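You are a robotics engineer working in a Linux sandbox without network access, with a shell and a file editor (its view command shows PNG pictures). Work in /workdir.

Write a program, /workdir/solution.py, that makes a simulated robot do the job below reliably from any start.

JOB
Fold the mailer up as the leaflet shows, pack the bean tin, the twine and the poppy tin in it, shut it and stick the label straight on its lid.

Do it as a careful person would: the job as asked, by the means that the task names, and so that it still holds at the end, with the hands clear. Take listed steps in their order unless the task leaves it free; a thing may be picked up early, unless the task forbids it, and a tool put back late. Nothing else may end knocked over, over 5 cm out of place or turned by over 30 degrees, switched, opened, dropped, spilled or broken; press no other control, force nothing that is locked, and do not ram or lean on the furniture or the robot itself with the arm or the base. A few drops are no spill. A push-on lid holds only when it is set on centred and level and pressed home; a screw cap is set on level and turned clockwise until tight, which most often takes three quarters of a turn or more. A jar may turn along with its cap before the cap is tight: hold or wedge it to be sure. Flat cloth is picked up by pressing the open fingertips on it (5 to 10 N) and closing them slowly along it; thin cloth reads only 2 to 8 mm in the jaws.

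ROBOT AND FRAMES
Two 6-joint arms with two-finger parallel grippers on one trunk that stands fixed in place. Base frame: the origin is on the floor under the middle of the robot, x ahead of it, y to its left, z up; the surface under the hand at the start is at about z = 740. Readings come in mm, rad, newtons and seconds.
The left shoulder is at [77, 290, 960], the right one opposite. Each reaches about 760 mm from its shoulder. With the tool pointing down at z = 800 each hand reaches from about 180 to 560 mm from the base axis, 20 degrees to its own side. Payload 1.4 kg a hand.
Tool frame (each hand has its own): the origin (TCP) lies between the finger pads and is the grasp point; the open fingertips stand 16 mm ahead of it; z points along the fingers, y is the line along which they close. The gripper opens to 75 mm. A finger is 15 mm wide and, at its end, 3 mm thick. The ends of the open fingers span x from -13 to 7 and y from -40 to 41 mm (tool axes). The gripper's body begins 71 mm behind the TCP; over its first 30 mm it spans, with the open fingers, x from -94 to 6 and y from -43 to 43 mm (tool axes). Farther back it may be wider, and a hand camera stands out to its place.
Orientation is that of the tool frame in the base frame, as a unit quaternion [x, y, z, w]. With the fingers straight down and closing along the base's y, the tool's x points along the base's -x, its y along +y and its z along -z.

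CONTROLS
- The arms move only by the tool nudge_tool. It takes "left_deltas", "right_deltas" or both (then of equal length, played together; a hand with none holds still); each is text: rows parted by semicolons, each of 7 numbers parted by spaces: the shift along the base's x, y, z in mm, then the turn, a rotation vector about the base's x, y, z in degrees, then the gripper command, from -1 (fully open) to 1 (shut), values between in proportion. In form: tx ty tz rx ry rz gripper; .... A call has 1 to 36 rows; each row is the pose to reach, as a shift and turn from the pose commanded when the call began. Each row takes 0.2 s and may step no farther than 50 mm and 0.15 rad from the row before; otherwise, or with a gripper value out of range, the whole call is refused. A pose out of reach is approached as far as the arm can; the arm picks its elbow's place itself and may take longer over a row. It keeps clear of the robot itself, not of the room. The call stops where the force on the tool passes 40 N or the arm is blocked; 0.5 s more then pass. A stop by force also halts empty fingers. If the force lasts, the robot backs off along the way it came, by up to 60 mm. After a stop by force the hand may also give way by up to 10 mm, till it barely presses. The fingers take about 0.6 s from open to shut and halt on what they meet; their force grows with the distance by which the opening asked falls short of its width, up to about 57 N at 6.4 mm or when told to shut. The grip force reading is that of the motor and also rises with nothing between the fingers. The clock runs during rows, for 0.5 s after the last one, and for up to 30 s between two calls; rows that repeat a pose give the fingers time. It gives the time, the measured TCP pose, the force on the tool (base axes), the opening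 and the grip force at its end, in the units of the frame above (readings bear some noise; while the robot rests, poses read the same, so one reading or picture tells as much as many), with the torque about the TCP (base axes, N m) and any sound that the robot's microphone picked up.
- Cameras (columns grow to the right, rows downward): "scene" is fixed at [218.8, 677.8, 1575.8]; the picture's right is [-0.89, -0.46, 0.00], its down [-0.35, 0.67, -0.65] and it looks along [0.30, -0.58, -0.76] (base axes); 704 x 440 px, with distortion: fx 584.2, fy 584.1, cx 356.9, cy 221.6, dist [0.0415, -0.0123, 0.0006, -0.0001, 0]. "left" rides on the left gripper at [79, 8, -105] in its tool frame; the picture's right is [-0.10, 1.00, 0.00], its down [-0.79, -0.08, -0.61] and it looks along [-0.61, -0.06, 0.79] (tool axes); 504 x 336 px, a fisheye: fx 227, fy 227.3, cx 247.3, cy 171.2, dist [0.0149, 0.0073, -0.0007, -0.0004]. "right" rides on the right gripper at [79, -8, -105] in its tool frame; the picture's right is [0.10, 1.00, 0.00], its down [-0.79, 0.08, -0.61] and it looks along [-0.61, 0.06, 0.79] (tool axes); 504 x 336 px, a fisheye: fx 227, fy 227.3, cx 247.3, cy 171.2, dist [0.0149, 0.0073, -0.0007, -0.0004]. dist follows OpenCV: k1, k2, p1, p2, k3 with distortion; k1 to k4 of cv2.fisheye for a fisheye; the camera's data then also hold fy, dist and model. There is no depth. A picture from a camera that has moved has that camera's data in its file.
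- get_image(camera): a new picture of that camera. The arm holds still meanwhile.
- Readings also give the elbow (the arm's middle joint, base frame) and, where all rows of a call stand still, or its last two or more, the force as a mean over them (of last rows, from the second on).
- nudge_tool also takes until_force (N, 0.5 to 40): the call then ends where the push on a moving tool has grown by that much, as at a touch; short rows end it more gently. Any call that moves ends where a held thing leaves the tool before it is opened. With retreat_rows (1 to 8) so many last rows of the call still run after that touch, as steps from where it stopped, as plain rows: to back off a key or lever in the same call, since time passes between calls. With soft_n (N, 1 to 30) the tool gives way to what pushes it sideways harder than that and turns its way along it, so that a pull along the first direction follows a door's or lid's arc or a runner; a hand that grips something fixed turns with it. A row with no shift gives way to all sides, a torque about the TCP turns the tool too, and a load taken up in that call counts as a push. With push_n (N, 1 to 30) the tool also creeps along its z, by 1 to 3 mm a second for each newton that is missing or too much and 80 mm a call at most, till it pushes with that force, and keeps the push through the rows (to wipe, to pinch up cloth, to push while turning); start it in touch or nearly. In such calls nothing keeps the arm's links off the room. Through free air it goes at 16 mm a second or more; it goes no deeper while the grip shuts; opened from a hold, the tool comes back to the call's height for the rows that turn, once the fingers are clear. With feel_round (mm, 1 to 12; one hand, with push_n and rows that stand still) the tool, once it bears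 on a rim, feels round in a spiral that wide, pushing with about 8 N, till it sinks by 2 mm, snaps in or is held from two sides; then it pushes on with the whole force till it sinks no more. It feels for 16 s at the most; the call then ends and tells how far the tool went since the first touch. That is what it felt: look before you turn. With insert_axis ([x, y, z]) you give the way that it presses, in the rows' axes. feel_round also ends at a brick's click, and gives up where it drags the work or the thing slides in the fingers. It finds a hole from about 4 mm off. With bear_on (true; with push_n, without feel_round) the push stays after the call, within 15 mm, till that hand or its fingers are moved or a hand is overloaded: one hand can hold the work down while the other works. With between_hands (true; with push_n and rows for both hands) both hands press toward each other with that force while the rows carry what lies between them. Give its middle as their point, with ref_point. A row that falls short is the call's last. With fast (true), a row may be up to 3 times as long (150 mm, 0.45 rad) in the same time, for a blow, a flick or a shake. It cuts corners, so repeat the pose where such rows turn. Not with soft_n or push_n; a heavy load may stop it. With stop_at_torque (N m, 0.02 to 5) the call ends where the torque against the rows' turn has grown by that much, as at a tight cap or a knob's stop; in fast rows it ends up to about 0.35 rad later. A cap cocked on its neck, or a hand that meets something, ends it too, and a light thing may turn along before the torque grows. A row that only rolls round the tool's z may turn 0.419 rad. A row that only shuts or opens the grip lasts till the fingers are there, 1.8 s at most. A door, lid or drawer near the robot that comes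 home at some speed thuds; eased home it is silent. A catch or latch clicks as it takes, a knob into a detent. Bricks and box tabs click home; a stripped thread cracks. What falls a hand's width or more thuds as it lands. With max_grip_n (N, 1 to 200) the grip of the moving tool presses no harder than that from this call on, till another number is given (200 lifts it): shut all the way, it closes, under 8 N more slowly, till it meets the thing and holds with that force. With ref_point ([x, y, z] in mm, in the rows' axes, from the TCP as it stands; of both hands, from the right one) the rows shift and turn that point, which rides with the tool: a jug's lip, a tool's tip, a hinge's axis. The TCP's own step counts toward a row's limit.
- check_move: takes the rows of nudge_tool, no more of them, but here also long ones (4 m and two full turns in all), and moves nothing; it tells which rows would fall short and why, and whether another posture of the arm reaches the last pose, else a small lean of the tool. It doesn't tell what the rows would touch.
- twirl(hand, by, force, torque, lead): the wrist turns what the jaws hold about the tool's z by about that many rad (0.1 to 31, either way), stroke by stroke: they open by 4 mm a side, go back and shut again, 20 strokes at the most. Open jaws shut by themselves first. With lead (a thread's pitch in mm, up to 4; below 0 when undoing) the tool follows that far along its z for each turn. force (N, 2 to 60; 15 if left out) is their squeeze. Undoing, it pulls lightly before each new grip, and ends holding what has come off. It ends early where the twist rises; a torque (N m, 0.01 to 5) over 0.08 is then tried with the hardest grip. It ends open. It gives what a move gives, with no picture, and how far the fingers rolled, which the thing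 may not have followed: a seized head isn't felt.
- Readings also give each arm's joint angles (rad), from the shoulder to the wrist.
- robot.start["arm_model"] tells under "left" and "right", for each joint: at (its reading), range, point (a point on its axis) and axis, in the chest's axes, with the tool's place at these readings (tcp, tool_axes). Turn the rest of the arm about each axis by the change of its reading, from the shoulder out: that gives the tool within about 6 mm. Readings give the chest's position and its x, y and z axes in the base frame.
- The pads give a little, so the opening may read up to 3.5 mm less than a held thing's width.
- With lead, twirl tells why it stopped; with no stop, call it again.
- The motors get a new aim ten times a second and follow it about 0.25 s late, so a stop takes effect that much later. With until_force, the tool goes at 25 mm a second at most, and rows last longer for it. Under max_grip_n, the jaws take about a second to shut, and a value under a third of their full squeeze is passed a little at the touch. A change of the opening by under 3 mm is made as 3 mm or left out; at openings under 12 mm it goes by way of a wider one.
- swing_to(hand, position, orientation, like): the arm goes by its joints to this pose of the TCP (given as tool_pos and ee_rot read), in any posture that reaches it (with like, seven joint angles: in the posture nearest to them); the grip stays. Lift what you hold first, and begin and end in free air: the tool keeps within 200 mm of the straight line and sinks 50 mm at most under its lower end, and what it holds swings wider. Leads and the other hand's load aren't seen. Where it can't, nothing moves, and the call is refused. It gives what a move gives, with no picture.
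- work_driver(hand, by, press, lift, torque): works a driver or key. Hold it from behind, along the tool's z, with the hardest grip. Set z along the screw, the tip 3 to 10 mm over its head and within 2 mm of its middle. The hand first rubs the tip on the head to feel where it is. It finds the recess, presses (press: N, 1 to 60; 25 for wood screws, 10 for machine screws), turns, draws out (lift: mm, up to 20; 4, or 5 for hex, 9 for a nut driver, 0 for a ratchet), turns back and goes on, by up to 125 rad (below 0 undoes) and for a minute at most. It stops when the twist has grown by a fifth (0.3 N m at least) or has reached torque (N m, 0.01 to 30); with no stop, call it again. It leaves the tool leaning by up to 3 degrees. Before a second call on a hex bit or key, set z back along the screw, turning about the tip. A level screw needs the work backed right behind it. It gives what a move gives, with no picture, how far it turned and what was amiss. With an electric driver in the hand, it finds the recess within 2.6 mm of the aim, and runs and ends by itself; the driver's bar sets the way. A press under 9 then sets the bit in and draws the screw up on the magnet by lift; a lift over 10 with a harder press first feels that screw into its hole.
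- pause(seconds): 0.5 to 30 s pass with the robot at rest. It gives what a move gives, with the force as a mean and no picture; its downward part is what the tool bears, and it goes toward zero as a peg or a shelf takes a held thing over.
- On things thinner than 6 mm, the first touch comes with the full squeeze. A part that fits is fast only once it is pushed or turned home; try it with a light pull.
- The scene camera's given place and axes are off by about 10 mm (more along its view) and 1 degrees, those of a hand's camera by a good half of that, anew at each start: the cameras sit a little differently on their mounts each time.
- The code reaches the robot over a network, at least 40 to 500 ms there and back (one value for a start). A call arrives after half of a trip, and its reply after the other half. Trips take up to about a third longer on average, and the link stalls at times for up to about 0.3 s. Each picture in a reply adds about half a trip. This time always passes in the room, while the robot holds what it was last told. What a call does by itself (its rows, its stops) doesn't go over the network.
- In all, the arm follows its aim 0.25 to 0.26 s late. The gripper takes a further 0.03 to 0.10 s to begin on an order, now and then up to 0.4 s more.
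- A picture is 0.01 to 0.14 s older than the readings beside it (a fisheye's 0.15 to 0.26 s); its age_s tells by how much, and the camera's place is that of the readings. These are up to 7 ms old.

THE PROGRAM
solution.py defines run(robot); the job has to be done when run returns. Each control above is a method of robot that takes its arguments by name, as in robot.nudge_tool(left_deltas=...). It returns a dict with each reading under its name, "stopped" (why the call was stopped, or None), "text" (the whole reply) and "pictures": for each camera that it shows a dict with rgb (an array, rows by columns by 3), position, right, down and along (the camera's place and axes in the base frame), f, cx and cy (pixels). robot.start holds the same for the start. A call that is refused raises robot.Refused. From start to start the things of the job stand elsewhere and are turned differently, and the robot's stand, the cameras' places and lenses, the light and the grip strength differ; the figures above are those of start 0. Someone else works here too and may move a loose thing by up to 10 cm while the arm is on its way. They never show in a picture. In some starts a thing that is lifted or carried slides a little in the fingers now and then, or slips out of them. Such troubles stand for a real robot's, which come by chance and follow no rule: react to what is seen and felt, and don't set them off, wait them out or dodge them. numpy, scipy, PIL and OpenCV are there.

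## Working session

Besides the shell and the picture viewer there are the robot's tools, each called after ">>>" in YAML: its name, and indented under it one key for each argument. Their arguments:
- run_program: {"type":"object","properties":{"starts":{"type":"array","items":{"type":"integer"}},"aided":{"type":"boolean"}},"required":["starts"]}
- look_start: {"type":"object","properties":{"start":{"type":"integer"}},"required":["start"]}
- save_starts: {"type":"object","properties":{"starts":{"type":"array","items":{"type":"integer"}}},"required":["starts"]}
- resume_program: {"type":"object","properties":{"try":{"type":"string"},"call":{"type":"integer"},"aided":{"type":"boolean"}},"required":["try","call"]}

Start 0 reads:
time: 0.0
left_tool_pos: [308.1, 122.4, 954.3]
left_ee_rot: [0.007, 1.0, -0.009, -0.002]
left_force: [-0.2, 0.4, 0.4]
left_moment: [-0.01, 0.0, -0.01]
left_opening: 74.9
left_grip_force: 0.1
left_joint angles: [0.539, 0.265, 0.0, 1.627, 1.244, 1.555, 0.527]
left_elbow: [137.0, 254.0, 1215.0]
right_tool_pos: [296.6, -150.3, 1023.1]
right_ee_rot: [-0.005, 1.0, 0.007, -0.003]
right_force: [-0.4, 0.3, -0.2]
right_moment: [0.03, 0.01, 0.04]
right_opening: 74.9
right_grip_force: 0.1
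right_joint angles: [0.483, 0.188, 0.0, 1.447, 1.504, 1.557, 0.473]
right_elbow: [121.2, -268.0, 1218.9]
chest position: [0.2, 0.0, 960.0]
chest axes: [[1.0, 0.0, 0.0], [0.0, 1.0, 0.0], [0.0, 0.0, 1.0]]
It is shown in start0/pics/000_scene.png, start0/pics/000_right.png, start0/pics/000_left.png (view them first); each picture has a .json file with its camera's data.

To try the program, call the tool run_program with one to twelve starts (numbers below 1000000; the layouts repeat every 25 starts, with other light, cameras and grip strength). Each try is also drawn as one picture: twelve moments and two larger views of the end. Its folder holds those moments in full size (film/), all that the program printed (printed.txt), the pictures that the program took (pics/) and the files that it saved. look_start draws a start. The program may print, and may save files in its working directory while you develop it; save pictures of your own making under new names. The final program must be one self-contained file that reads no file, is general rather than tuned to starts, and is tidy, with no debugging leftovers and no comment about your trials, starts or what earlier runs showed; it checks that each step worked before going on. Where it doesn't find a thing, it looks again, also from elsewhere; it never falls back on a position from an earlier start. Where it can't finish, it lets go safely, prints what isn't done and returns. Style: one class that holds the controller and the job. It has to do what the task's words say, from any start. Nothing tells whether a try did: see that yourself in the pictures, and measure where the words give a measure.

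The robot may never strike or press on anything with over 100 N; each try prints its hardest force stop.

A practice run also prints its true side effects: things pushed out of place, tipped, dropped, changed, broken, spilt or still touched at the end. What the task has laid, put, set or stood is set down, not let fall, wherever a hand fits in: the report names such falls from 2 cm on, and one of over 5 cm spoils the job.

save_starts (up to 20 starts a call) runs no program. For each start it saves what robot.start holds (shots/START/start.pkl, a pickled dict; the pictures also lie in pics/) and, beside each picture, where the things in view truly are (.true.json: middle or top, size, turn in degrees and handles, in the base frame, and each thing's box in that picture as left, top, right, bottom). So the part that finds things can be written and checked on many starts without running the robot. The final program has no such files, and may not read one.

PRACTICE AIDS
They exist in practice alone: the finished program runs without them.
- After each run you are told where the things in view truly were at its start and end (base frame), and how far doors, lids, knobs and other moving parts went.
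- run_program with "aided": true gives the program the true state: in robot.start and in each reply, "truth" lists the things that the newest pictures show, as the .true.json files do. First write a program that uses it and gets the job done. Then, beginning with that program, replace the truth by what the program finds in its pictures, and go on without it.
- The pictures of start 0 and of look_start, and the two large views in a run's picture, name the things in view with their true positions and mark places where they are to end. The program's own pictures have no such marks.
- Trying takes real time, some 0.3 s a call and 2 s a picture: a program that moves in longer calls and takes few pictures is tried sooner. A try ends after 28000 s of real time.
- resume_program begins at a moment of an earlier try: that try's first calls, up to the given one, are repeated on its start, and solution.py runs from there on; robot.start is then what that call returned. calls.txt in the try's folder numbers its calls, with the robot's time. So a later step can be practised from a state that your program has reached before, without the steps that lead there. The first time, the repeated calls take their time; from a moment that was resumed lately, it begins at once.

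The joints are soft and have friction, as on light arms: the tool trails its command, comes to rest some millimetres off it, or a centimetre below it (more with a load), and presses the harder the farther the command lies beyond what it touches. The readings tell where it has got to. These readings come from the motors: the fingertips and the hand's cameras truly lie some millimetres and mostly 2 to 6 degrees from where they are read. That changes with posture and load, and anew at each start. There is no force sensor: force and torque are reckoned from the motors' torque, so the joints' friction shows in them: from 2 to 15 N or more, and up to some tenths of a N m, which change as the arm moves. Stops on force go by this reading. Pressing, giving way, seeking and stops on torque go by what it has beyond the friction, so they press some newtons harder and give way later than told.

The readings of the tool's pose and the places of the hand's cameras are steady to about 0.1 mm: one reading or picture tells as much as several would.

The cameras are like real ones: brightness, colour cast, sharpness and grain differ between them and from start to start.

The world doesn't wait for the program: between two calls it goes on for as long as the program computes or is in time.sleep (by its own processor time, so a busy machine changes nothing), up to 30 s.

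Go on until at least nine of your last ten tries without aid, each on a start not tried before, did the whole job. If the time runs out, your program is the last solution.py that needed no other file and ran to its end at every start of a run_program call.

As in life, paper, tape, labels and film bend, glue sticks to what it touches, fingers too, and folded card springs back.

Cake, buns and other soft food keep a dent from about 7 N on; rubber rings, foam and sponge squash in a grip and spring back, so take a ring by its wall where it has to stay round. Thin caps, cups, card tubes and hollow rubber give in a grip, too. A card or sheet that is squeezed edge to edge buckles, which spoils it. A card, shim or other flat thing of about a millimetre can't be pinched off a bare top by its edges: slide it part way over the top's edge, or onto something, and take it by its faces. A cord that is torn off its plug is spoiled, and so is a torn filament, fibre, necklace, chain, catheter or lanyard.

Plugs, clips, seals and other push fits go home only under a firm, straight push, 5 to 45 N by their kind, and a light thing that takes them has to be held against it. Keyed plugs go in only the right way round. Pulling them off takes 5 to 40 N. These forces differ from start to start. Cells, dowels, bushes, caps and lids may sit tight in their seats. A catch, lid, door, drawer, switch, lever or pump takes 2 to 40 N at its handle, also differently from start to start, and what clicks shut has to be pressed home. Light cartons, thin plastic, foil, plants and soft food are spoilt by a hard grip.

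```bash
cd /workdir; ls -laR . | head -50; cat start0/pics/*.json; nproc; free -g; python3 -c "import cv2, numpy, scipy; print(cv2.__version__, numpy.__version__, scipy.__version__)"; pip list 2>/dev/null
```

```text
.:
total 16
drwxr-xr-x  4 agent agent 4096 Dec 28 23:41 .
drwxr-xr-x 22 root  root  4096 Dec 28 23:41 ..
drwxr-xr-x  2 agent agent 4096 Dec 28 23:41 pics
drwxr-xr-x  3 agent agent 4096 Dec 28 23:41 start0

./pics:
total 8
drwxr-xr-x 2 agent agent 4096 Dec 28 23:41 .
drwxr-xr-x 4 agent agent 4096 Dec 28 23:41 ..

./start0:
total 12
drwxr-xr-x 3 agent agent 4096 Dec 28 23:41 .
drwxr-xr-x 4 agent agent 4096 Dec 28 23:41 ..
drwxr-xr-x 2 agent agent 4096 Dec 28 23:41 pics

./start0/pics:
total 944
drwxr-xr-x 2 agent agent   4096 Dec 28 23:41 .
drwxr-xr-x 3 agent agent   4096 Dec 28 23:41 ..
-rw-r--r-- 1 agent agent    271 Jan  1  1970 000_left.json
-rw-r--r-- 1 agent agent 258543 Jan  1  1970 000_left.png
-rw-r--r-- 1 agent agent    274 Jan  1  1970 000_right.json
-rw-r--r-- 1 agent agent 220020 Jan  1  1970 000_right.png
-rw-r--r-- 1 agent agent    275 Jan  1  1970 000_scene.json
-rw-r--r-- 1 agent agent 459032 Jan  1  1970 000_scene.png
{"position": [229.3, 133.2, 1059.6], "right": [0.111, 0.9936, -0.0184], "down": [0.7885, -0.0768, 0.6103], "along": [0.605, -0.0823, -0.792], "f": 227.0, "cx": 247.3, "cy": 171.2, "fy": 227.3, "dist": [0.0149, 0.0073, -0.0007, -0.0004], "model": "fisheye", "age_s": 0.24}{"position": [217.9, -160.6, 1128.1], "right": [-0.1075, 0.9942, 0.0129], "down": [0.7898, 0.0774, 0.6085], "along": [0.6039, 0.0756, -0.7934], "f": 227.0, "cx": 247.3, "cy": 171.2, "fy": 227.3, "dist": [0.0149, 0.0073, -0.0007, -0.0004], "model": "fisheye", "age_s": 0.205}{"position": [218.8, 677.8, 1575.8], "right": [-0.8883, -0.4592, 0.0], "down": [-0.3472, 0.6716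, -0.6546], "along": [0.3006, -0.5815, -0.756], "f": 584.2, "cx": 356.9, "cy": 221.6, "fy": 584.1, "dist": [0.0415, -0.0123, 0.0006, -0.0001, 0], "model": "radial", "age_s": 0.096}2
               total        used        free      shared  buff/cache   available
Mem:               3           0           3           0           0           3
Swap:              0           0           0
4.12.0 2.3.5 1.16.1
```

View /workdir/start0/pics/000_scene.png

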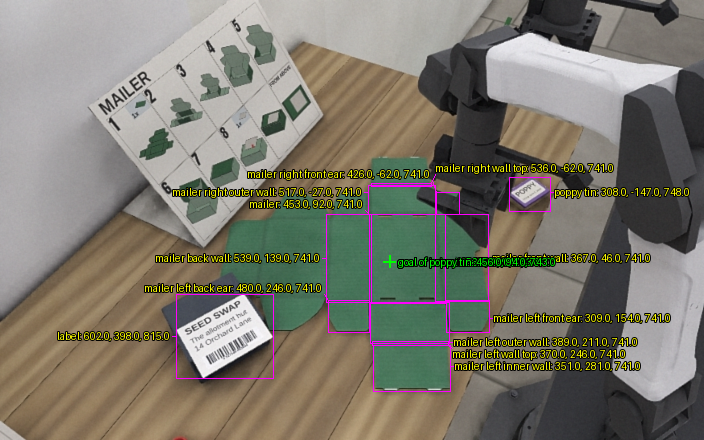

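View /workdir/start0/pics/000_right.png

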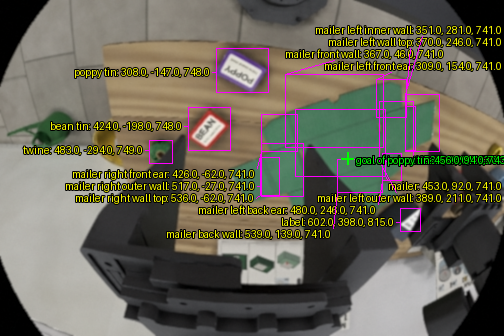

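View /workdir/start0/pics/000_left.png

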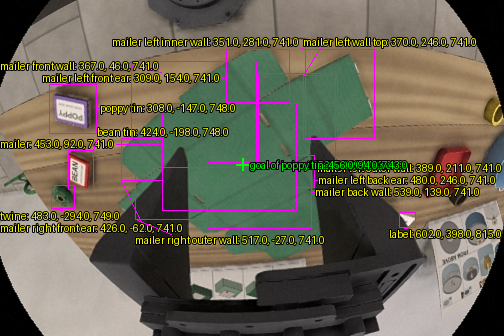

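>>> save_starts:
  starts: [0,1,2,3,4,5,6,7,8,9,10,11]

```text
shots/0: start.pkl, pics/000_scene.true.json, pics/000_right.true.json, pics/000_left.true.json
shots/1: start.pkl, pics/000_scene.true.json, pics/000_right.true.json, pics/000_left.true.json
shots/2: start.pkl, pics/000_scene.true.json, pics/000_right.true.json, pics/000_left.true.json
shots/3: start.pkl, pics/000_scene.true.json, pics/000_right.true.json, pics/000_left.true.json
shots/4: start.pkl, pics/000_scene.true.json, pics/000_right.true.json, pics/000_left.true.json
shots/5: start.pkl, pics/000_scene.true.json, pics/000_right.true.json, pics/000_left.true.json
shots/6: start.pkl, pics/000_scene.true.json, pics/000_right.true.json, pics/000_left.true.json
shots/7: start.pkl, pics/000_scene.true.json, pics/000_right.true.json, pics/000_left.true.json
shots/8: start.pkl, pics/000_scene.true.json, pics/000_right.true.json, pics/000_left.true.json
shots/9: start.pkl, pics/000_scene.true.json, pics/000_right.true.json, pics/000_left.true.json
shots/10: start.pkl, pics/000_scene.true.json, pics/000_right.true.json, pics/000_left.true.json
shots/11: start.pkl, pics/000_scene.true.json, pics/000_right.true.json, pics/000_left.true.json
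```

```bash
cd /workdir; ls -R shots/0; python3 -c "
import pickle, json
s=pickle.load(open('shots/0/start.pkl','rb'))
for k,v in s.items():
    if k=='pictures':
        for c,p in v.items(): print(c,{a:(b if a!='rgb' else b.shape) for a,b in p.items()})
    else: print(k, v)
"; cat shots/0/pics/000_scene.true.json
```

```text
shots/0:
pics
start.pkl

shots/0/pics:
000_left.json
000_left.png
000_left.true.json
000_right.json
000_right.png
000_right.true.json
000_scene.json
000_scene.png
000_scene.true.json
stopped None
text time: 0.0
left_tool_pos: [308.1, 122.4, 954.3]
left_ee_rot: [0.007, 1.0, -0.009, -0.002]
left_force: [-0.2, 0.4, 0.4]
left_moment: [-0.01, 0.0, -0.01]
left_opening: 74.9
left_grip_force: 0.1
left_joint angles: [0.539, 0.265, 0.0, 1.627, 1.244, 1.555, 0.527]
left_elbow: [137.0, 254.0, 1215.0]
right_tool_pos: [296.6, -150.3, 1023.1]
right_ee_rot: [-0.005, 1.0, 0.007, -0.003]
right_force: [-0.4, 0.3, -0.2]
right_moment: [0.03, 0.01, 0.04]
right_opening: 74.9
right_grip_force: 0.1
right_joint angles: [0.483, 0.188, 0.0, 1.447, 1.504, 1.557, 0.473]
right_elbow: [121.2, -268.0, 1218.9]
chest position: [0.2, 0.0, 960.0]
chest axes: [[1.0, 0.0, 0.0], [0.0, 1.0, 0.0], [0.0, 0.0, 1.0]]
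time 0.0
left_tool_pos [308.1, 122.4, 954.3]
left_ee_rot [0.007, 1.0, -0.009, -0.002]
left_force [-0.2, 0.4, 0.4]
left_moment [-0.01, 0.0, -0.01]
left_opening 74.9
left_grip_force 0.1
left_joint angles [0.539, 0.265, 0.0, 1.627, 1.244, 1.555, 0.527]
left_elbow [137.0, 254.0, 1215.0]
right_tool_pos [296.6, -150.3, 1023.1]
right_ee_rot [-0.005, 1.0, 0.007, -0.003]
right_force [-0.4, 0.3, -0.2]
right_moment [0.03, 0.01, 0.04]
right_opening 74.9
right_grip_force 0.1
right_joint angles [0.483, 0.188, 0.0, 1.447, 1.504, 1.557, 0.473]
right_elbow [121.2, -268.0, 1218.9]
chest position [0.2, 0.0, 960.0]
chest axes [[1.0, 0.0, 0.0], [0.0, 1.0, 0.0], [0.0, 0.0, 1.0]]
scene {'position': array([ 218.8,  677.8, 1575.8]), 'right': array([-0.8883, -0.4592,  0.    ]), 'down': array([-0.3472,  0.6716, -0.6546]), 'along': array([ 0.3006, -0.5815, -0.756 ]), 'f': 584.2, 'cx': 356.9, 'cy': 221.6, 'fy': 584.1, 'dist': array([ 0.0415, -0.0123,  0.0006, -0.0001,  0.    ]), 'model': 'radial', 'age_s': 0.096, 'rgb': (440, 704, 3)}
right {'position': array([ 217.9, -160.6, 1128.1]), 'right': array([-0.1075,  0.9942,  0.0129]), 'down': array([0.7898, 0.0774, 0.6085]), 'along': array([ 0.6039,  0.0756, -0.7934]), 'f': 227.0, 'cx': 247.3, 'cy': 171.2, 'fy': 227.3, 'dist': array([ 0.0149,  0.0073, -0.0007, -0.0004]), 'model': 'fisheye', 'age_s': 0.205, 'rgb': (336, 504, 3)}
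left {'position': array([ 229.3,  133.2, 1059.6]), 'right': array([ 0.111 ,  0.9936, -0.0184]), 'down': array([ 0.7885, -0.0768,  0.6103]), 'along': array([ 0.605 , -0.0823, -0.792 ]), 'f': 227.0, 'cx': 247.3, 'cy': 171.2, 'fy': 227.3, 'dist': array([ 0.0149,  0.0073, -0.0007, -0.0004]), 'model': 'fisheye', 'age_s': 0.24, 'rgb': (336, 504, 3)}
arm_model {'left': {'at': [0.53948, 0.26529, 0.0, 1.6263, 1.24407, 1.55456, 0.52639], 'range': [[-2.58309, 3.01942], [-1.53589, 2.05949], [0.0, 0.0], [0.03491, 3.05433], [-1.53589, 1.53589], [0.03491, 3.10669], [-2.05949, 2.05949]], 'point': [[60.0, 300.0, -40.9], [77.1, 289.7, 0.0], [77.1, 289.7, 0.0], [136.5, 254.1, 254.8], [352.2, 125.0, 234.5], [386.5, 104.5, 160.7], [352.5, 124.2, 125.2]], 'axis': [[0.0, 0.0, -1.0], [0.5137, 0.8579, 0.0], [0.0, 0.0, 0.0], [0.5137, 0.8579, 0.0], [0.5137, 0.8579, 0.0], [0.8579, -0.5137, 0.006], [0.0033, 0.017, 0.9999]], 'slides': [False, False, False, False, False, False, False], 'tcp': [308.1, 122.5, -5.7], 'tool_axes': [[-0.9999, 0.0132, 0.003], [0.0131, 0.9998, -0.0171], [-0.0033, -0.017, -0.9999]]}, 'right': {'at': [0.48381, 0.18815, 0.0, 1.4474, 1.50447, 1.55666, 0.47316], 'range': [[-2.58309, 3.01942], [-1.53589, 2.05949], [0.0, 0.0], [0.03491, 3.05433], [-1.53589, 1.53589], [0.03491, 3.10669], [-2.05949, 2.05949]], 'point': [[60.0, -300.0, -40.9], [77.7, -290.7, 0.0], [77.7, -290.7, 0.0], [121.4, -267.7, 259.3], [341.3, -152.2, 303.4], [376.4, -133.8, 229.4], [341.2, -151.7, 194.1]], 'axis': [[0.0, 0.0, 1.0], [-0.4651, 0.8853, 0.0], [0.0, 0.0, 0.0], [-0.4651, 0.8853, 0.0], [-0.4651, 0.8853, 0.0], [-0.8853, -0.4651, -0.0016], [-0.0051, 0.0132, -0.9999]], 'slides': [False, False, False, False, False, False, False], 'tcp': [296.6, -150.4, 63.3], 'tool_axes': [[-0.9999, -0.0106, 0.005], [-0.0106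, 0.9999, 0.0133], [-0.0051, 0.0132, -0.9999]]}}
{"time_s": 0.0, "things": [{"name": "mailer", "centre": [453.0, 92.0, 741.0], "size": [196.0, 123.0, 3.0], "yaw": -62.0, "tilt": 0, "foot_top_z": [740.0, 743.0], "box": [369, 214, 445, 303]}, {"name": "bean tin", "centre": [424.0, -198.0, 748.0], "size": [70.0, 48.0, 16.0], "yaw": 145.0, "tilt": 0, "foot_top_z": [740.0, 756.0]}, {"name": "mailer inside", "top": [456.0, 94.0, 743.0], "size": [152.0, 96.0], "yaw": -62.0}, {"name": "twine", "centre": [483.0, -294.0, 749.0], "size": [54.0, 54.0, 18.0], "yaw": -147.0, "tilt": 0, "foot_top_z": [740.0, 758.0]}, {"name": "poppy tin", "centre": [308.0, -147.0, 748.0], "size": [70.0, 48.0, 16.0], "yaw": -114.0, "tilt": 0, "foot_top_z": [740.0, 756.0], "box": [509, 177, 550, 211]}, {"name": "label", "centre": [602.0, 398.0, 815.0], "size": [110.0, 91.0, 0.0], "yaw": -117.0, "tilt": 0, "foot_top_z": [814.0, 816.0], "box": [176, 294, 273, 378]}, {"name": "mailer left front ear", "centre": [309.0, 154.0, 741.0], "handles": [[303.0, 175.0, 741.0]], "moves": "turns", "axis": [0.88, 0.48, 0.0], "pivot": [321.0, 129.0, 741.0], "now": -0.0, "shut_open": [90.0, 0.0], "box": [446, 300, 489, 332]}, {"name": "mailer front wall", "centre": [367.0, 46.0, 741.0], "moves": "turns", "axis": [-0.48, 0.88, 0.0], "pivot": [399.0, 63.0, 741.0], "now": 0.0, "shut_open": [90.0, 0.0], "box": [435, 214, 488, 301]}, {"name": "mailer left outer wall", "centre": [389.0, 211.0, 741.0], "moves": "turns", "axis": [0.88, 0.48, 0.0], "pivot": [406.0, 179.0, 741.0], "now": 0.0, "shut_open": [90.0, 0.0], "box": [370, 302, 449, 343]}, {"name": "mailer left wall top", "centre": [370.0, 246.0, 741.0], "moves": "turns", "axis": [0.88, 0.48, 0.0], "pivot": [371.0, 243.0, 741.0], "now": 0.0, "shut_open": [90.0, 0.0], "box":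 [372, 341, 448, 345]}, {"name": "mailer left inner wall", "centre": [351.0, 281.0, 741.0], "handles": [[338.0, 306.0, 741.0]], "moves": "turns", "axis": [0.88, 0.48, 0.0], "pivot": [368.0, 249.0, 741.0], "now": 0.0, "shut_open": [90.0, 0.0], "box": [373, 345, 450, 391]}, {"name": "mailer left back ear", "centre": [480.0, 246.0, 741.0], "handles": [[466.0, 263.0, 741.0]], "moves": "turns", "axis": [0.88, 0.48, 0.0], "pivot": [495.0, 223.0, 741.0], "now": 0.0, "shut_open": [90.0, 0.0], "box": [328, 300, 369, 332]}, {"name": "mailer right front ear", "centre": [426.0, -62.0, 741.0], "handles": [[440.0, -79.0, 741.0]], "moves": "turns", "axis": [-0.88, -0.48, 0.0], "pivot": [411.0, -38.0, 741.0], "now": -0.0, "shut_open": [90.0, 0.0], "box": [436, 192, 459, 214]}, {"name": "mailer back wall", "centre": [539.0, 139.0, 741.0], "moves": "turns", "axis": [0.48, -0.88, 0.0], "pivot": [507.0, 121.0, 741.0], "now": -0.0, "shut_open": [90.0, 0.0], "box": [326, 214, 371, 302]}, {"name": "mailer right outer wall", "centre": [517.0, -27.0, 741.0], "moves": "turns", "axis": [-0.88, -0.48, 0.0], "pivot": [499.0, 6.0, 741.0], "now": 0.0, "shut_open": [90.0, 0.0], "box": [368, 185, 435, 214]}, {"name": "mailer right wall top", "centre": [536.0, -62.0, 741.0], "moves": "turns", "axis": [-0.88, -0.48, 0.0], "pivot": [534.0, -59.0, 741.0], "now": 0.0, "shut_open": [90.0, 0.0], "box": [371, 183, 431, 186]}]}
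```

```bash
cd /workdir; python3 -c "
import json,glob
for s in range(12):
    T={}
    for c in ['scene','left','right']:
        for t in json.load(open(f'shots/{s}/pics/000_{c}.true.json'))['things']:
            T[t['name']]=t
    print('---',s)
    for n,t in T.items():
        if s==0 or not n.startswith('mailer ') or n=='mailer inside':
            print(n,{k:v for k,v in t.items() if k not in('name','box','tilt','moves')})
"
python3 -c "
import cv2, numpy as np
ims=[cv2.imread(f'shots/{s}/pics/000_scene.png') for s in range(12)]
cv2.imwrite('pics/a.png',np.vstack([np.hstack(ims[i*2:i*2+2]) for i in range(3)]))
cv2.imwrite('pics/b.png',np.vstack([np.hstack(ims[i*2:i*2+2]) for i in range(3,6)]))
im=ims[0][0:260,70:340]
cv2.imwrite('pics/c.png',cv2.resize(im,None,fx=4,fy=4,interpolation=cv2.INTER_CUBIC))
"
```

```text
--- 0
mailer {'centre': [453.0, 92.0, 741.0], 'size': [196.0, 123.0, 3.0], 'yaw': -62.0, 'foot_top_z': [740.0, 743.0]}
bean tin {'centre': [424.0, -198.0, 748.0], 'size': [70.0, 48.0, 16.0], 'yaw': 145.0, 'foot_top_z': [740.0, 756.0]}
mailer inside {'top': [456.0, 94.0, 743.0], 'size': [152.0, 96.0], 'yaw': -62.0}
twine {'centre': [483.0, -294.0, 749.0], 'size': [54.0, 54.0, 18.0], 'yaw': -147.0, 'foot_top_z': [740.0, 758.0]}
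poppy tin {'centre': [308.0, -147.0, 748.0], 'size': [70.0, 48.0, 16.0], 'yaw': -114.0, 'foot_top_z': [740.0, 756.0]}
label {'centre': [602.0, 398.0, 815.0], 'size': [110.0, 91.0, 0.0], 'yaw': -117.0, 'foot_top_z': [814.0, 816.0]}
mailer left front ear {'centre': [309.0, 154.0, 741.0], 'handles': [[303.0, 175.0, 741.0]], 'axis': [0.88, 0.48, 0.0], 'pivot': [321.0, 129.0, 741.0], 'now': -0.0, 'shut_open': [90.0, 0.0]}
mailer front wall {'centre': [367.0, 46.0, 741.0], 'axis': [-0.48, 0.88, 0.0], 'pivot': [399.0, 63.0, 741.0], 'now': 0.0, 'shut_open': [90.0, 0.0]}
mailer left outer wall {'centre': [389.0, 211.0, 741.0], 'axis': [0.88, 0.48, 0.0], 'pivot': [406.0, 179.0, 741.0], 'now': 0.0, 'shut_open': [90.0, 0.0]}
mailer left wall top {'centre': [370.0, 246.0, 741.0], 'axis': [0.88, 0.48, 0.0], 'pivot': [371.0, 243.0, 741.0], 'now': 0.0, 'shut_open': [90.0, 0.0]}
mailer left inner wall {'centre': [351.0, 281.0, 741.0], 'handles': [[338.0, 306.0, 741.0]], 'axis': [0.88, 0.48, 0.0], 'pivot': [368.0, 249.0, 741.0], 'now': 0.0, 'shut_open': [90.0, 0.0]}
mailer left back ear {'centre': [480.0, 246.0, 741.0], 'handles': [[466.0, 263.0, 741.0]], 'axis': [0.88, 0.48, 0.0], 'pivot': [495.0, 223.0, 741.0], 'now': 0.0, 'shut_open': [90.0, 0.0]}
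mailer right front ear {'centre': [426.0, -62.0, 741.0], 'handles': [[440.0, -79.0, 741.0]], 'axis': [-0.88, -0.48, 0.0], 'pivot': [411.0, -38.0, 741.0], 'now': -0.0, 'shut_open': [90.0, 0.0]}
mailer back wall {'centre': [539.0, 139.0, 741.0], 'axis': [0.48, -0.88, 0.0], 'pivot': [507.0, 121.0, 741.0], 'now': -0.0, 'shut_open': [90.0, 0.0]}
mailer right outer wall {'centre': [517.0, -27.0, 741.0], 'axis': [-0.88, -0.48, 0.0], 'pivot': [499.0, 6.0, 741.0], 'now': 0.0, 'shut_open': [90.0, 0.0]}
mailer right wall top {'centre': [536.0, -62.0, 741.0], 'axis': [-0.88, -0.48, 0.0], 'pivot': [534.0, -59.0, 741.0], 'now': 0.0, 'shut_open': [90.0, 0.0]}
--- 1
mailer {'centre': [372.0, -52.0, 741.0], 'size': [196.0, 123.0, 3.0], 'yaw': -90.0, 'foot_top_z': [740.0, 743.0]}
bean tin {'centre': [578.0, -306.0, 748.0], 'size': [70.0, 48.0, 16.0], 'yaw': -135.0, 'foot_top_z': [740.0, 756.0]}
mailer inside {'top': [376.0, -52.0, 743.0], 'size': [152.0, 96.0], 'yaw': -90.0}
twine {'centre': [727.0, -370.0, 749.0], 'size': [54.0, 54.0, 18.0], 'yaw': 165.0, 'foot_top_z': [740.0, 758.0]}
poppy tin {'centre': [491.0, -406.0, 748.0], 'size': [70.0, 48.0, 16.0], 'yaw': 135.0, 'foot_top_z': [740.0, 756.0]}
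label {'centre': [456.0, 309.0, 815.0], 'size': [110.0, 91.0, 0.0], 'yaw': -59.0, 'foot_top_z': [814.0, 816.0]}
--- 2
mailer {'centre': [334.0, -46.0, 741.0], 'size': [196.0, 123.0, 3.0], 'yaw': -71.0, 'foot_top_z': [740.0, 743.0]}
bean tin {'centre': [267.0, -289.0, 748.0], 'size': [70.0, 48.0, 16.0], 'yaw': 60.0, 'foot_top_z': [740.0, 756.0]}
mailer inside {'top': [338.0, -44.0, 743.0], 'size': [152.0, 96.0], 'yaw': -71.0}
twine {'centre': [568.0, -186.0, 749.0], 'size': [54.0, 54.0, 18.0], 'yaw': 54.0, 'foot_top_z': [740.0, 758.0]}
poppy tin {'centre': [524.0, -330.0, 748.0], 'size': [70.0, 48.0, 16.0], 'yaw': 11.0, 'foot_top_z': [740.0, 756.0]}
label {'centre': [456.0, 367.0, 815.0], 'size': [110.0, 91.0, 0.0], 'yaw': -88.0, 'foot_top_z': [814.0, 816.0]}
--- 3
mailer {'centre': [322.0, 20.0, 741.0], 'size': [196.0, 123.0, 3.0], 'yaw': -127.0, 'foot_top_z': [740.0, 743.0]}
bean tin {'centre': [364.0, -285.0, 748.0], 'size': [70.0, 48.0, 16.0], 'yaw': 19.0, 'foot_top_z': [740.0, 756.0]}
mailer inside {'top': [325.0, 18.0, 743.0], 'size': [152.0, 96.0], 'yaw': -127.0}
twine {'centre': [456.0, -355.0, 749.0], 'size': [54.0, 54.0, 18.0], 'yaw': 100.0, 'foot_top_z': [740.0, 758.0]}
poppy tin {'centre': [564.0, -319.0, 748.0], 'size': [70.0, 48.0, 16.0], 'yaw': -44.0, 'foot_top_z': [740.0, 756.0]}
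label {'centre': [476.0, 386.0, 815.0], 'size': [110.0, 91.0, 0.0], 'yaw': -126.0, 'foot_top_z': [814.0, 816.0]}
--- 4
mailer {'centre': [422.0, 27.0, 741.0], 'size': [196.0, 123.0, 3.0], 'yaw': -65.0, 'foot_top_z': [740.0, 743.0]}
bean tin {'centre': [358.0, -352.0, 748.0], 'size': [70.0, 48.0, 16.0], 'yaw': -23.0, 'foot_top_z': [740.0, 756.0]}
mailer inside {'top': [426.0, 28.0, 743.0], 'size': [152.0, 96.0], 'yaw': -65.0}
twine {'centre': [626.0, -138.0, 749.0], 'size': [54.0, 54.0, 18.0], 'yaw': -171.0, 'foot_top_z': [740.0, 758.0]}
poppy tin {'centre': [384.0, -229.0, 748.0], 'size': [70.0, 48.0, 16.0], 'yaw': -84.0, 'foot_top_z': [740.0, 756.0]}
label {'centre': [385.0, 418.0, 815.0], 'size': [110.0, 91.0, 0.0], 'yaw': -122.0, 'foot_top_z': [814.0, 816.0]}
--- 5
mailer {'centre': [338.0, 90.0, 741.0], 'size': [196.0, 123.0, 3.0], 'yaw': -72.0, 'foot_top_z': [740.0, 743.0]}
bean tin {'centre': [409.0, -267.0, 748.0], 'size': [70.0, 48.0, 16.0], 'yaw': -84.0, 'foot_top_z': [740.0, 756.0]}
mailer inside {'top': [342.0, 91.0, 743.0], 'size': [152.0, 96.0], 'yaw': -72.0}
twine {'centre': [505.0, -284.0, 749.0], 'size': [54.0, 54.0, 18.0], 'yaw': -120.0, 'foot_top_z': [740.0, 758.0]}
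poppy tin {'centre': [306.0, -339.0, 748.0], 'size': [70.0, 48.0, 16.0], 'yaw': 155.0, 'foot_top_z': [740.0, 756.0]}
label {'centre': [563.0, 354.0, 815.0], 'size': [110.0, 91.0, 0.0], 'yaw': -117.0, 'foot_top_z': [814.0, 816.0]}
--- 6
mailer {'centre': [394.0, -23.0, 741.0], 'size': [196.0, 123.0, 3.0], 'yaw': -72.0, 'foot_top_z': [740.0, 743.0]}
bean tin {'centre': [582.0, -199.0, 748.0], 'size': [70.0, 48.0, 16.0], 'yaw': 139.0, 'foot_top_z': [740.0, 756.0]}
mailer inside {'top': [398.0, -21.0, 743.0], 'size': [152.0, 96.0], 'yaw': -72.0}
twine {'centre': [496.0, -333.0, 749.0], 'size': [54.0, 54.0, 18.0], 'yaw': -149.0, 'foot_top_z': [740.0, 758.0]}
poppy tin {'centre': [727.0, -262.0, 748.0], 'size': [70.0, 48.0, 16.0], 'yaw': -112.0, 'foot_top_z': [740.0, 756.0]}
label {'centre': [597.0, 300.0, 815.0], 'size': [110.0, 91.0, 0.0], 'yaw': -78.0, 'foot_top_z': [814.0, 816.0]}
new foam ring {'centre': [365.0, 700.0, 754.0], 'size': [58.0, 58.0, 28.0], 'yaw': 0.0, 'foot_top_z': [740.0, 768.0]}
scrap tray {'centre': [525.0, 590.0, 752.0], 'size': [110.0, 130.0, 25.0], 'yaw': -90.0, 'foot_top_z': [740.0, 765.0]}
label feeder {'centre': [634.0, 308.0, 777.0], 'size': [120.0, 118.0, 75.0], 'yaw': -78.0, 'foot_top_z': [740.0, 815.0]}
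--- 7
mailer {'centre': [421.0, -37.0, 741.0], 'size': [196.0, 123.0, 3.0], 'yaw': -89.0, 'foot_top_z': [740.0, 743.0]}
bean tin {'centre': [421.0, -383.0, 748.0], 'size': [70.0, 48.0, 16.0], 'yaw': -120.0, 'foot_top_z': [740.0, 756.0]}
mailer inside {'top': [425.0, -37.0, 743.0], 'size': [152.0, 96.0], 'yaw': -89.0}
twine {'centre': [679.0, -358.0, 749.0], 'size': [54.0, 54.0, 18.0], 'yaw': -129.0, 'foot_top_z': [740.0, 758.0]}
poppy tin {'centre': [572.0, -266.0, 748.0], 'size': [70.0, 48.0, 16.0], 'yaw': -148.0, 'foot_top_z': [740.0, 756.0]}
label {'centre': [507.0, 372.0, 815.0], 'size': [110.0, 91.0, 0.0], 'yaw': -76.0, 'foot_top_z': [814.0, 816.0]}
--- 8
mailer {'centre': [355.0, 63.0, 741.0], 'size': [196.0, 123.0, 3.0], 'yaw': -86.0, 'foot_top_z': [740.0, 743.0]}
bean tin {'centre': [266.0, -197.0, 748.0], 'size': [70.0, 48.0, 16.0], 'yaw': 103.0, 'foot_top_z': [740.0, 756.0]}
mailer inside {'top': [359.0, 63.0, 743.0], 'size': [152.0, 96.0], 'yaw': -86.0}
twine {'centre': [453.0, -296.0, 749.0], 'size': [54.0, 54.0, 18.0], 'yaw': 150.0, 'foot_top_z': [740.0, 758.0]}
poppy tin {'centre': [532.0, -178.0, 748.0], 'size': [70.0, 48.0, 16.0], 'yaw': -14.0, 'foot_top_z': [740.0, 756.0]}
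label {'centre': [370.0, 376.0, 815.0], 'size': [110.0, 91.0, 0.0], 'yaw': -55.0, 'foot_top_z': [814.0, 816.0]}
--- 9
mailer {'centre': [331.0, -93.0, 741.0], 'size': [196.0, 123.0, 3.0], 'yaw': -76.0, 'foot_top_z': [740.0, 743.0]}
bean tin {'centre': [367.0, -428.0, 748.0], 'size': [70.0, 48.0, 16.0], 'yaw': -147.0, 'foot_top_z': [740.0, 756.0]}
mailer inside {'top': [335.0, -92.0, 743.0], 'size': [152.0, 96.0], 'yaw': -76.0}
twine {'centre': [591.0, -384.0, 749.0], 'size': [54.0, 54.0, 18.0], 'yaw': 123.0, 'foot_top_z': [740.0, 758.0]}
poppy tin {'centre': [536.0, -279.0, 748.0], 'size': [70.0, 48.0, 16.0], 'yaw': -65.0, 'foot_top_z': [740.0, 756.0]}
label {'centre': [303.0, 336.0, 815.0], 'size': [110.0, 91.0, 0.0], 'yaw': -123.0, 'foot_top_z': [814.0, 816.0]}
--- 10
mailer {'centre': [423.0, 41.0, 741.0], 'size': [196.0, 123.0, 3.0], 'yaw': -91.0, 'foot_top_z': [740.0, 743.0]}
bean tin {'centre': [364.0, -299.0, 748.0], 'size': [70.0, 48.0, 16.0], 'yaw': -119.0, 'foot_top_z': [740.0, 756.0]}
mailer inside {'top': [427.0, 41.0, 743.0], 'size': [152.0, 96.0], 'yaw': -91.0}
twine {'centre': [490.0, -283.0, 749.0], 'size': [54.0, 54.0, 18.0], 'yaw': 148.0, 'foot_top_z': [740.0, 758.0]}
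poppy tin {'centre': [539.0, -181.0, 748.0], 'size': [70.0, 48.0, 16.0], 'yaw': -108.0, 'foot_top_z': [740.0, 756.0]}
label {'centre': [574.0, 404.0, 815.0], 'size': [110.0, 91.0, 0.0], 'yaw': -80.0, 'foot_top_z': [814.0, 816.0]}
--- 11
mailer {'centre': [330.0, 120.0, 741.0], 'size': [196.0, 123.0, 3.0], 'yaw': -91.0, 'foot_top_z': [740.0, 743.0]}
bean tin {'centre': [442.0, -225.0, 748.0], 'size': [70.0, 48.0, 16.0], 'yaw': 56.0, 'foot_top_z': [740.0, 756.0]}
mailer inside {'top': [334.0, 120.0, 743.0], 'size': [152.0, 96.0], 'yaw': -91.0}
twine {'centre': [644.0, -142.0, 749.0], 'size': [54.0, 54.0, 18.0], 'yaw': -88.0, 'foot_top_z': [740.0, 758.0]}
poppy tin {'centre': [444.0, -93.0, 748.0], 'size': [70.0, 48.0, 16.0], 'yaw': -2.0, 'foot_top_z': [740.0, 756.0]}
label {'centre': [480.0, 467.0, 815.0], 'size': [110.0, 91.0, 0.0], 'yaw': -75.0, 'foot_top_z': [814.0, 816.0]}
```

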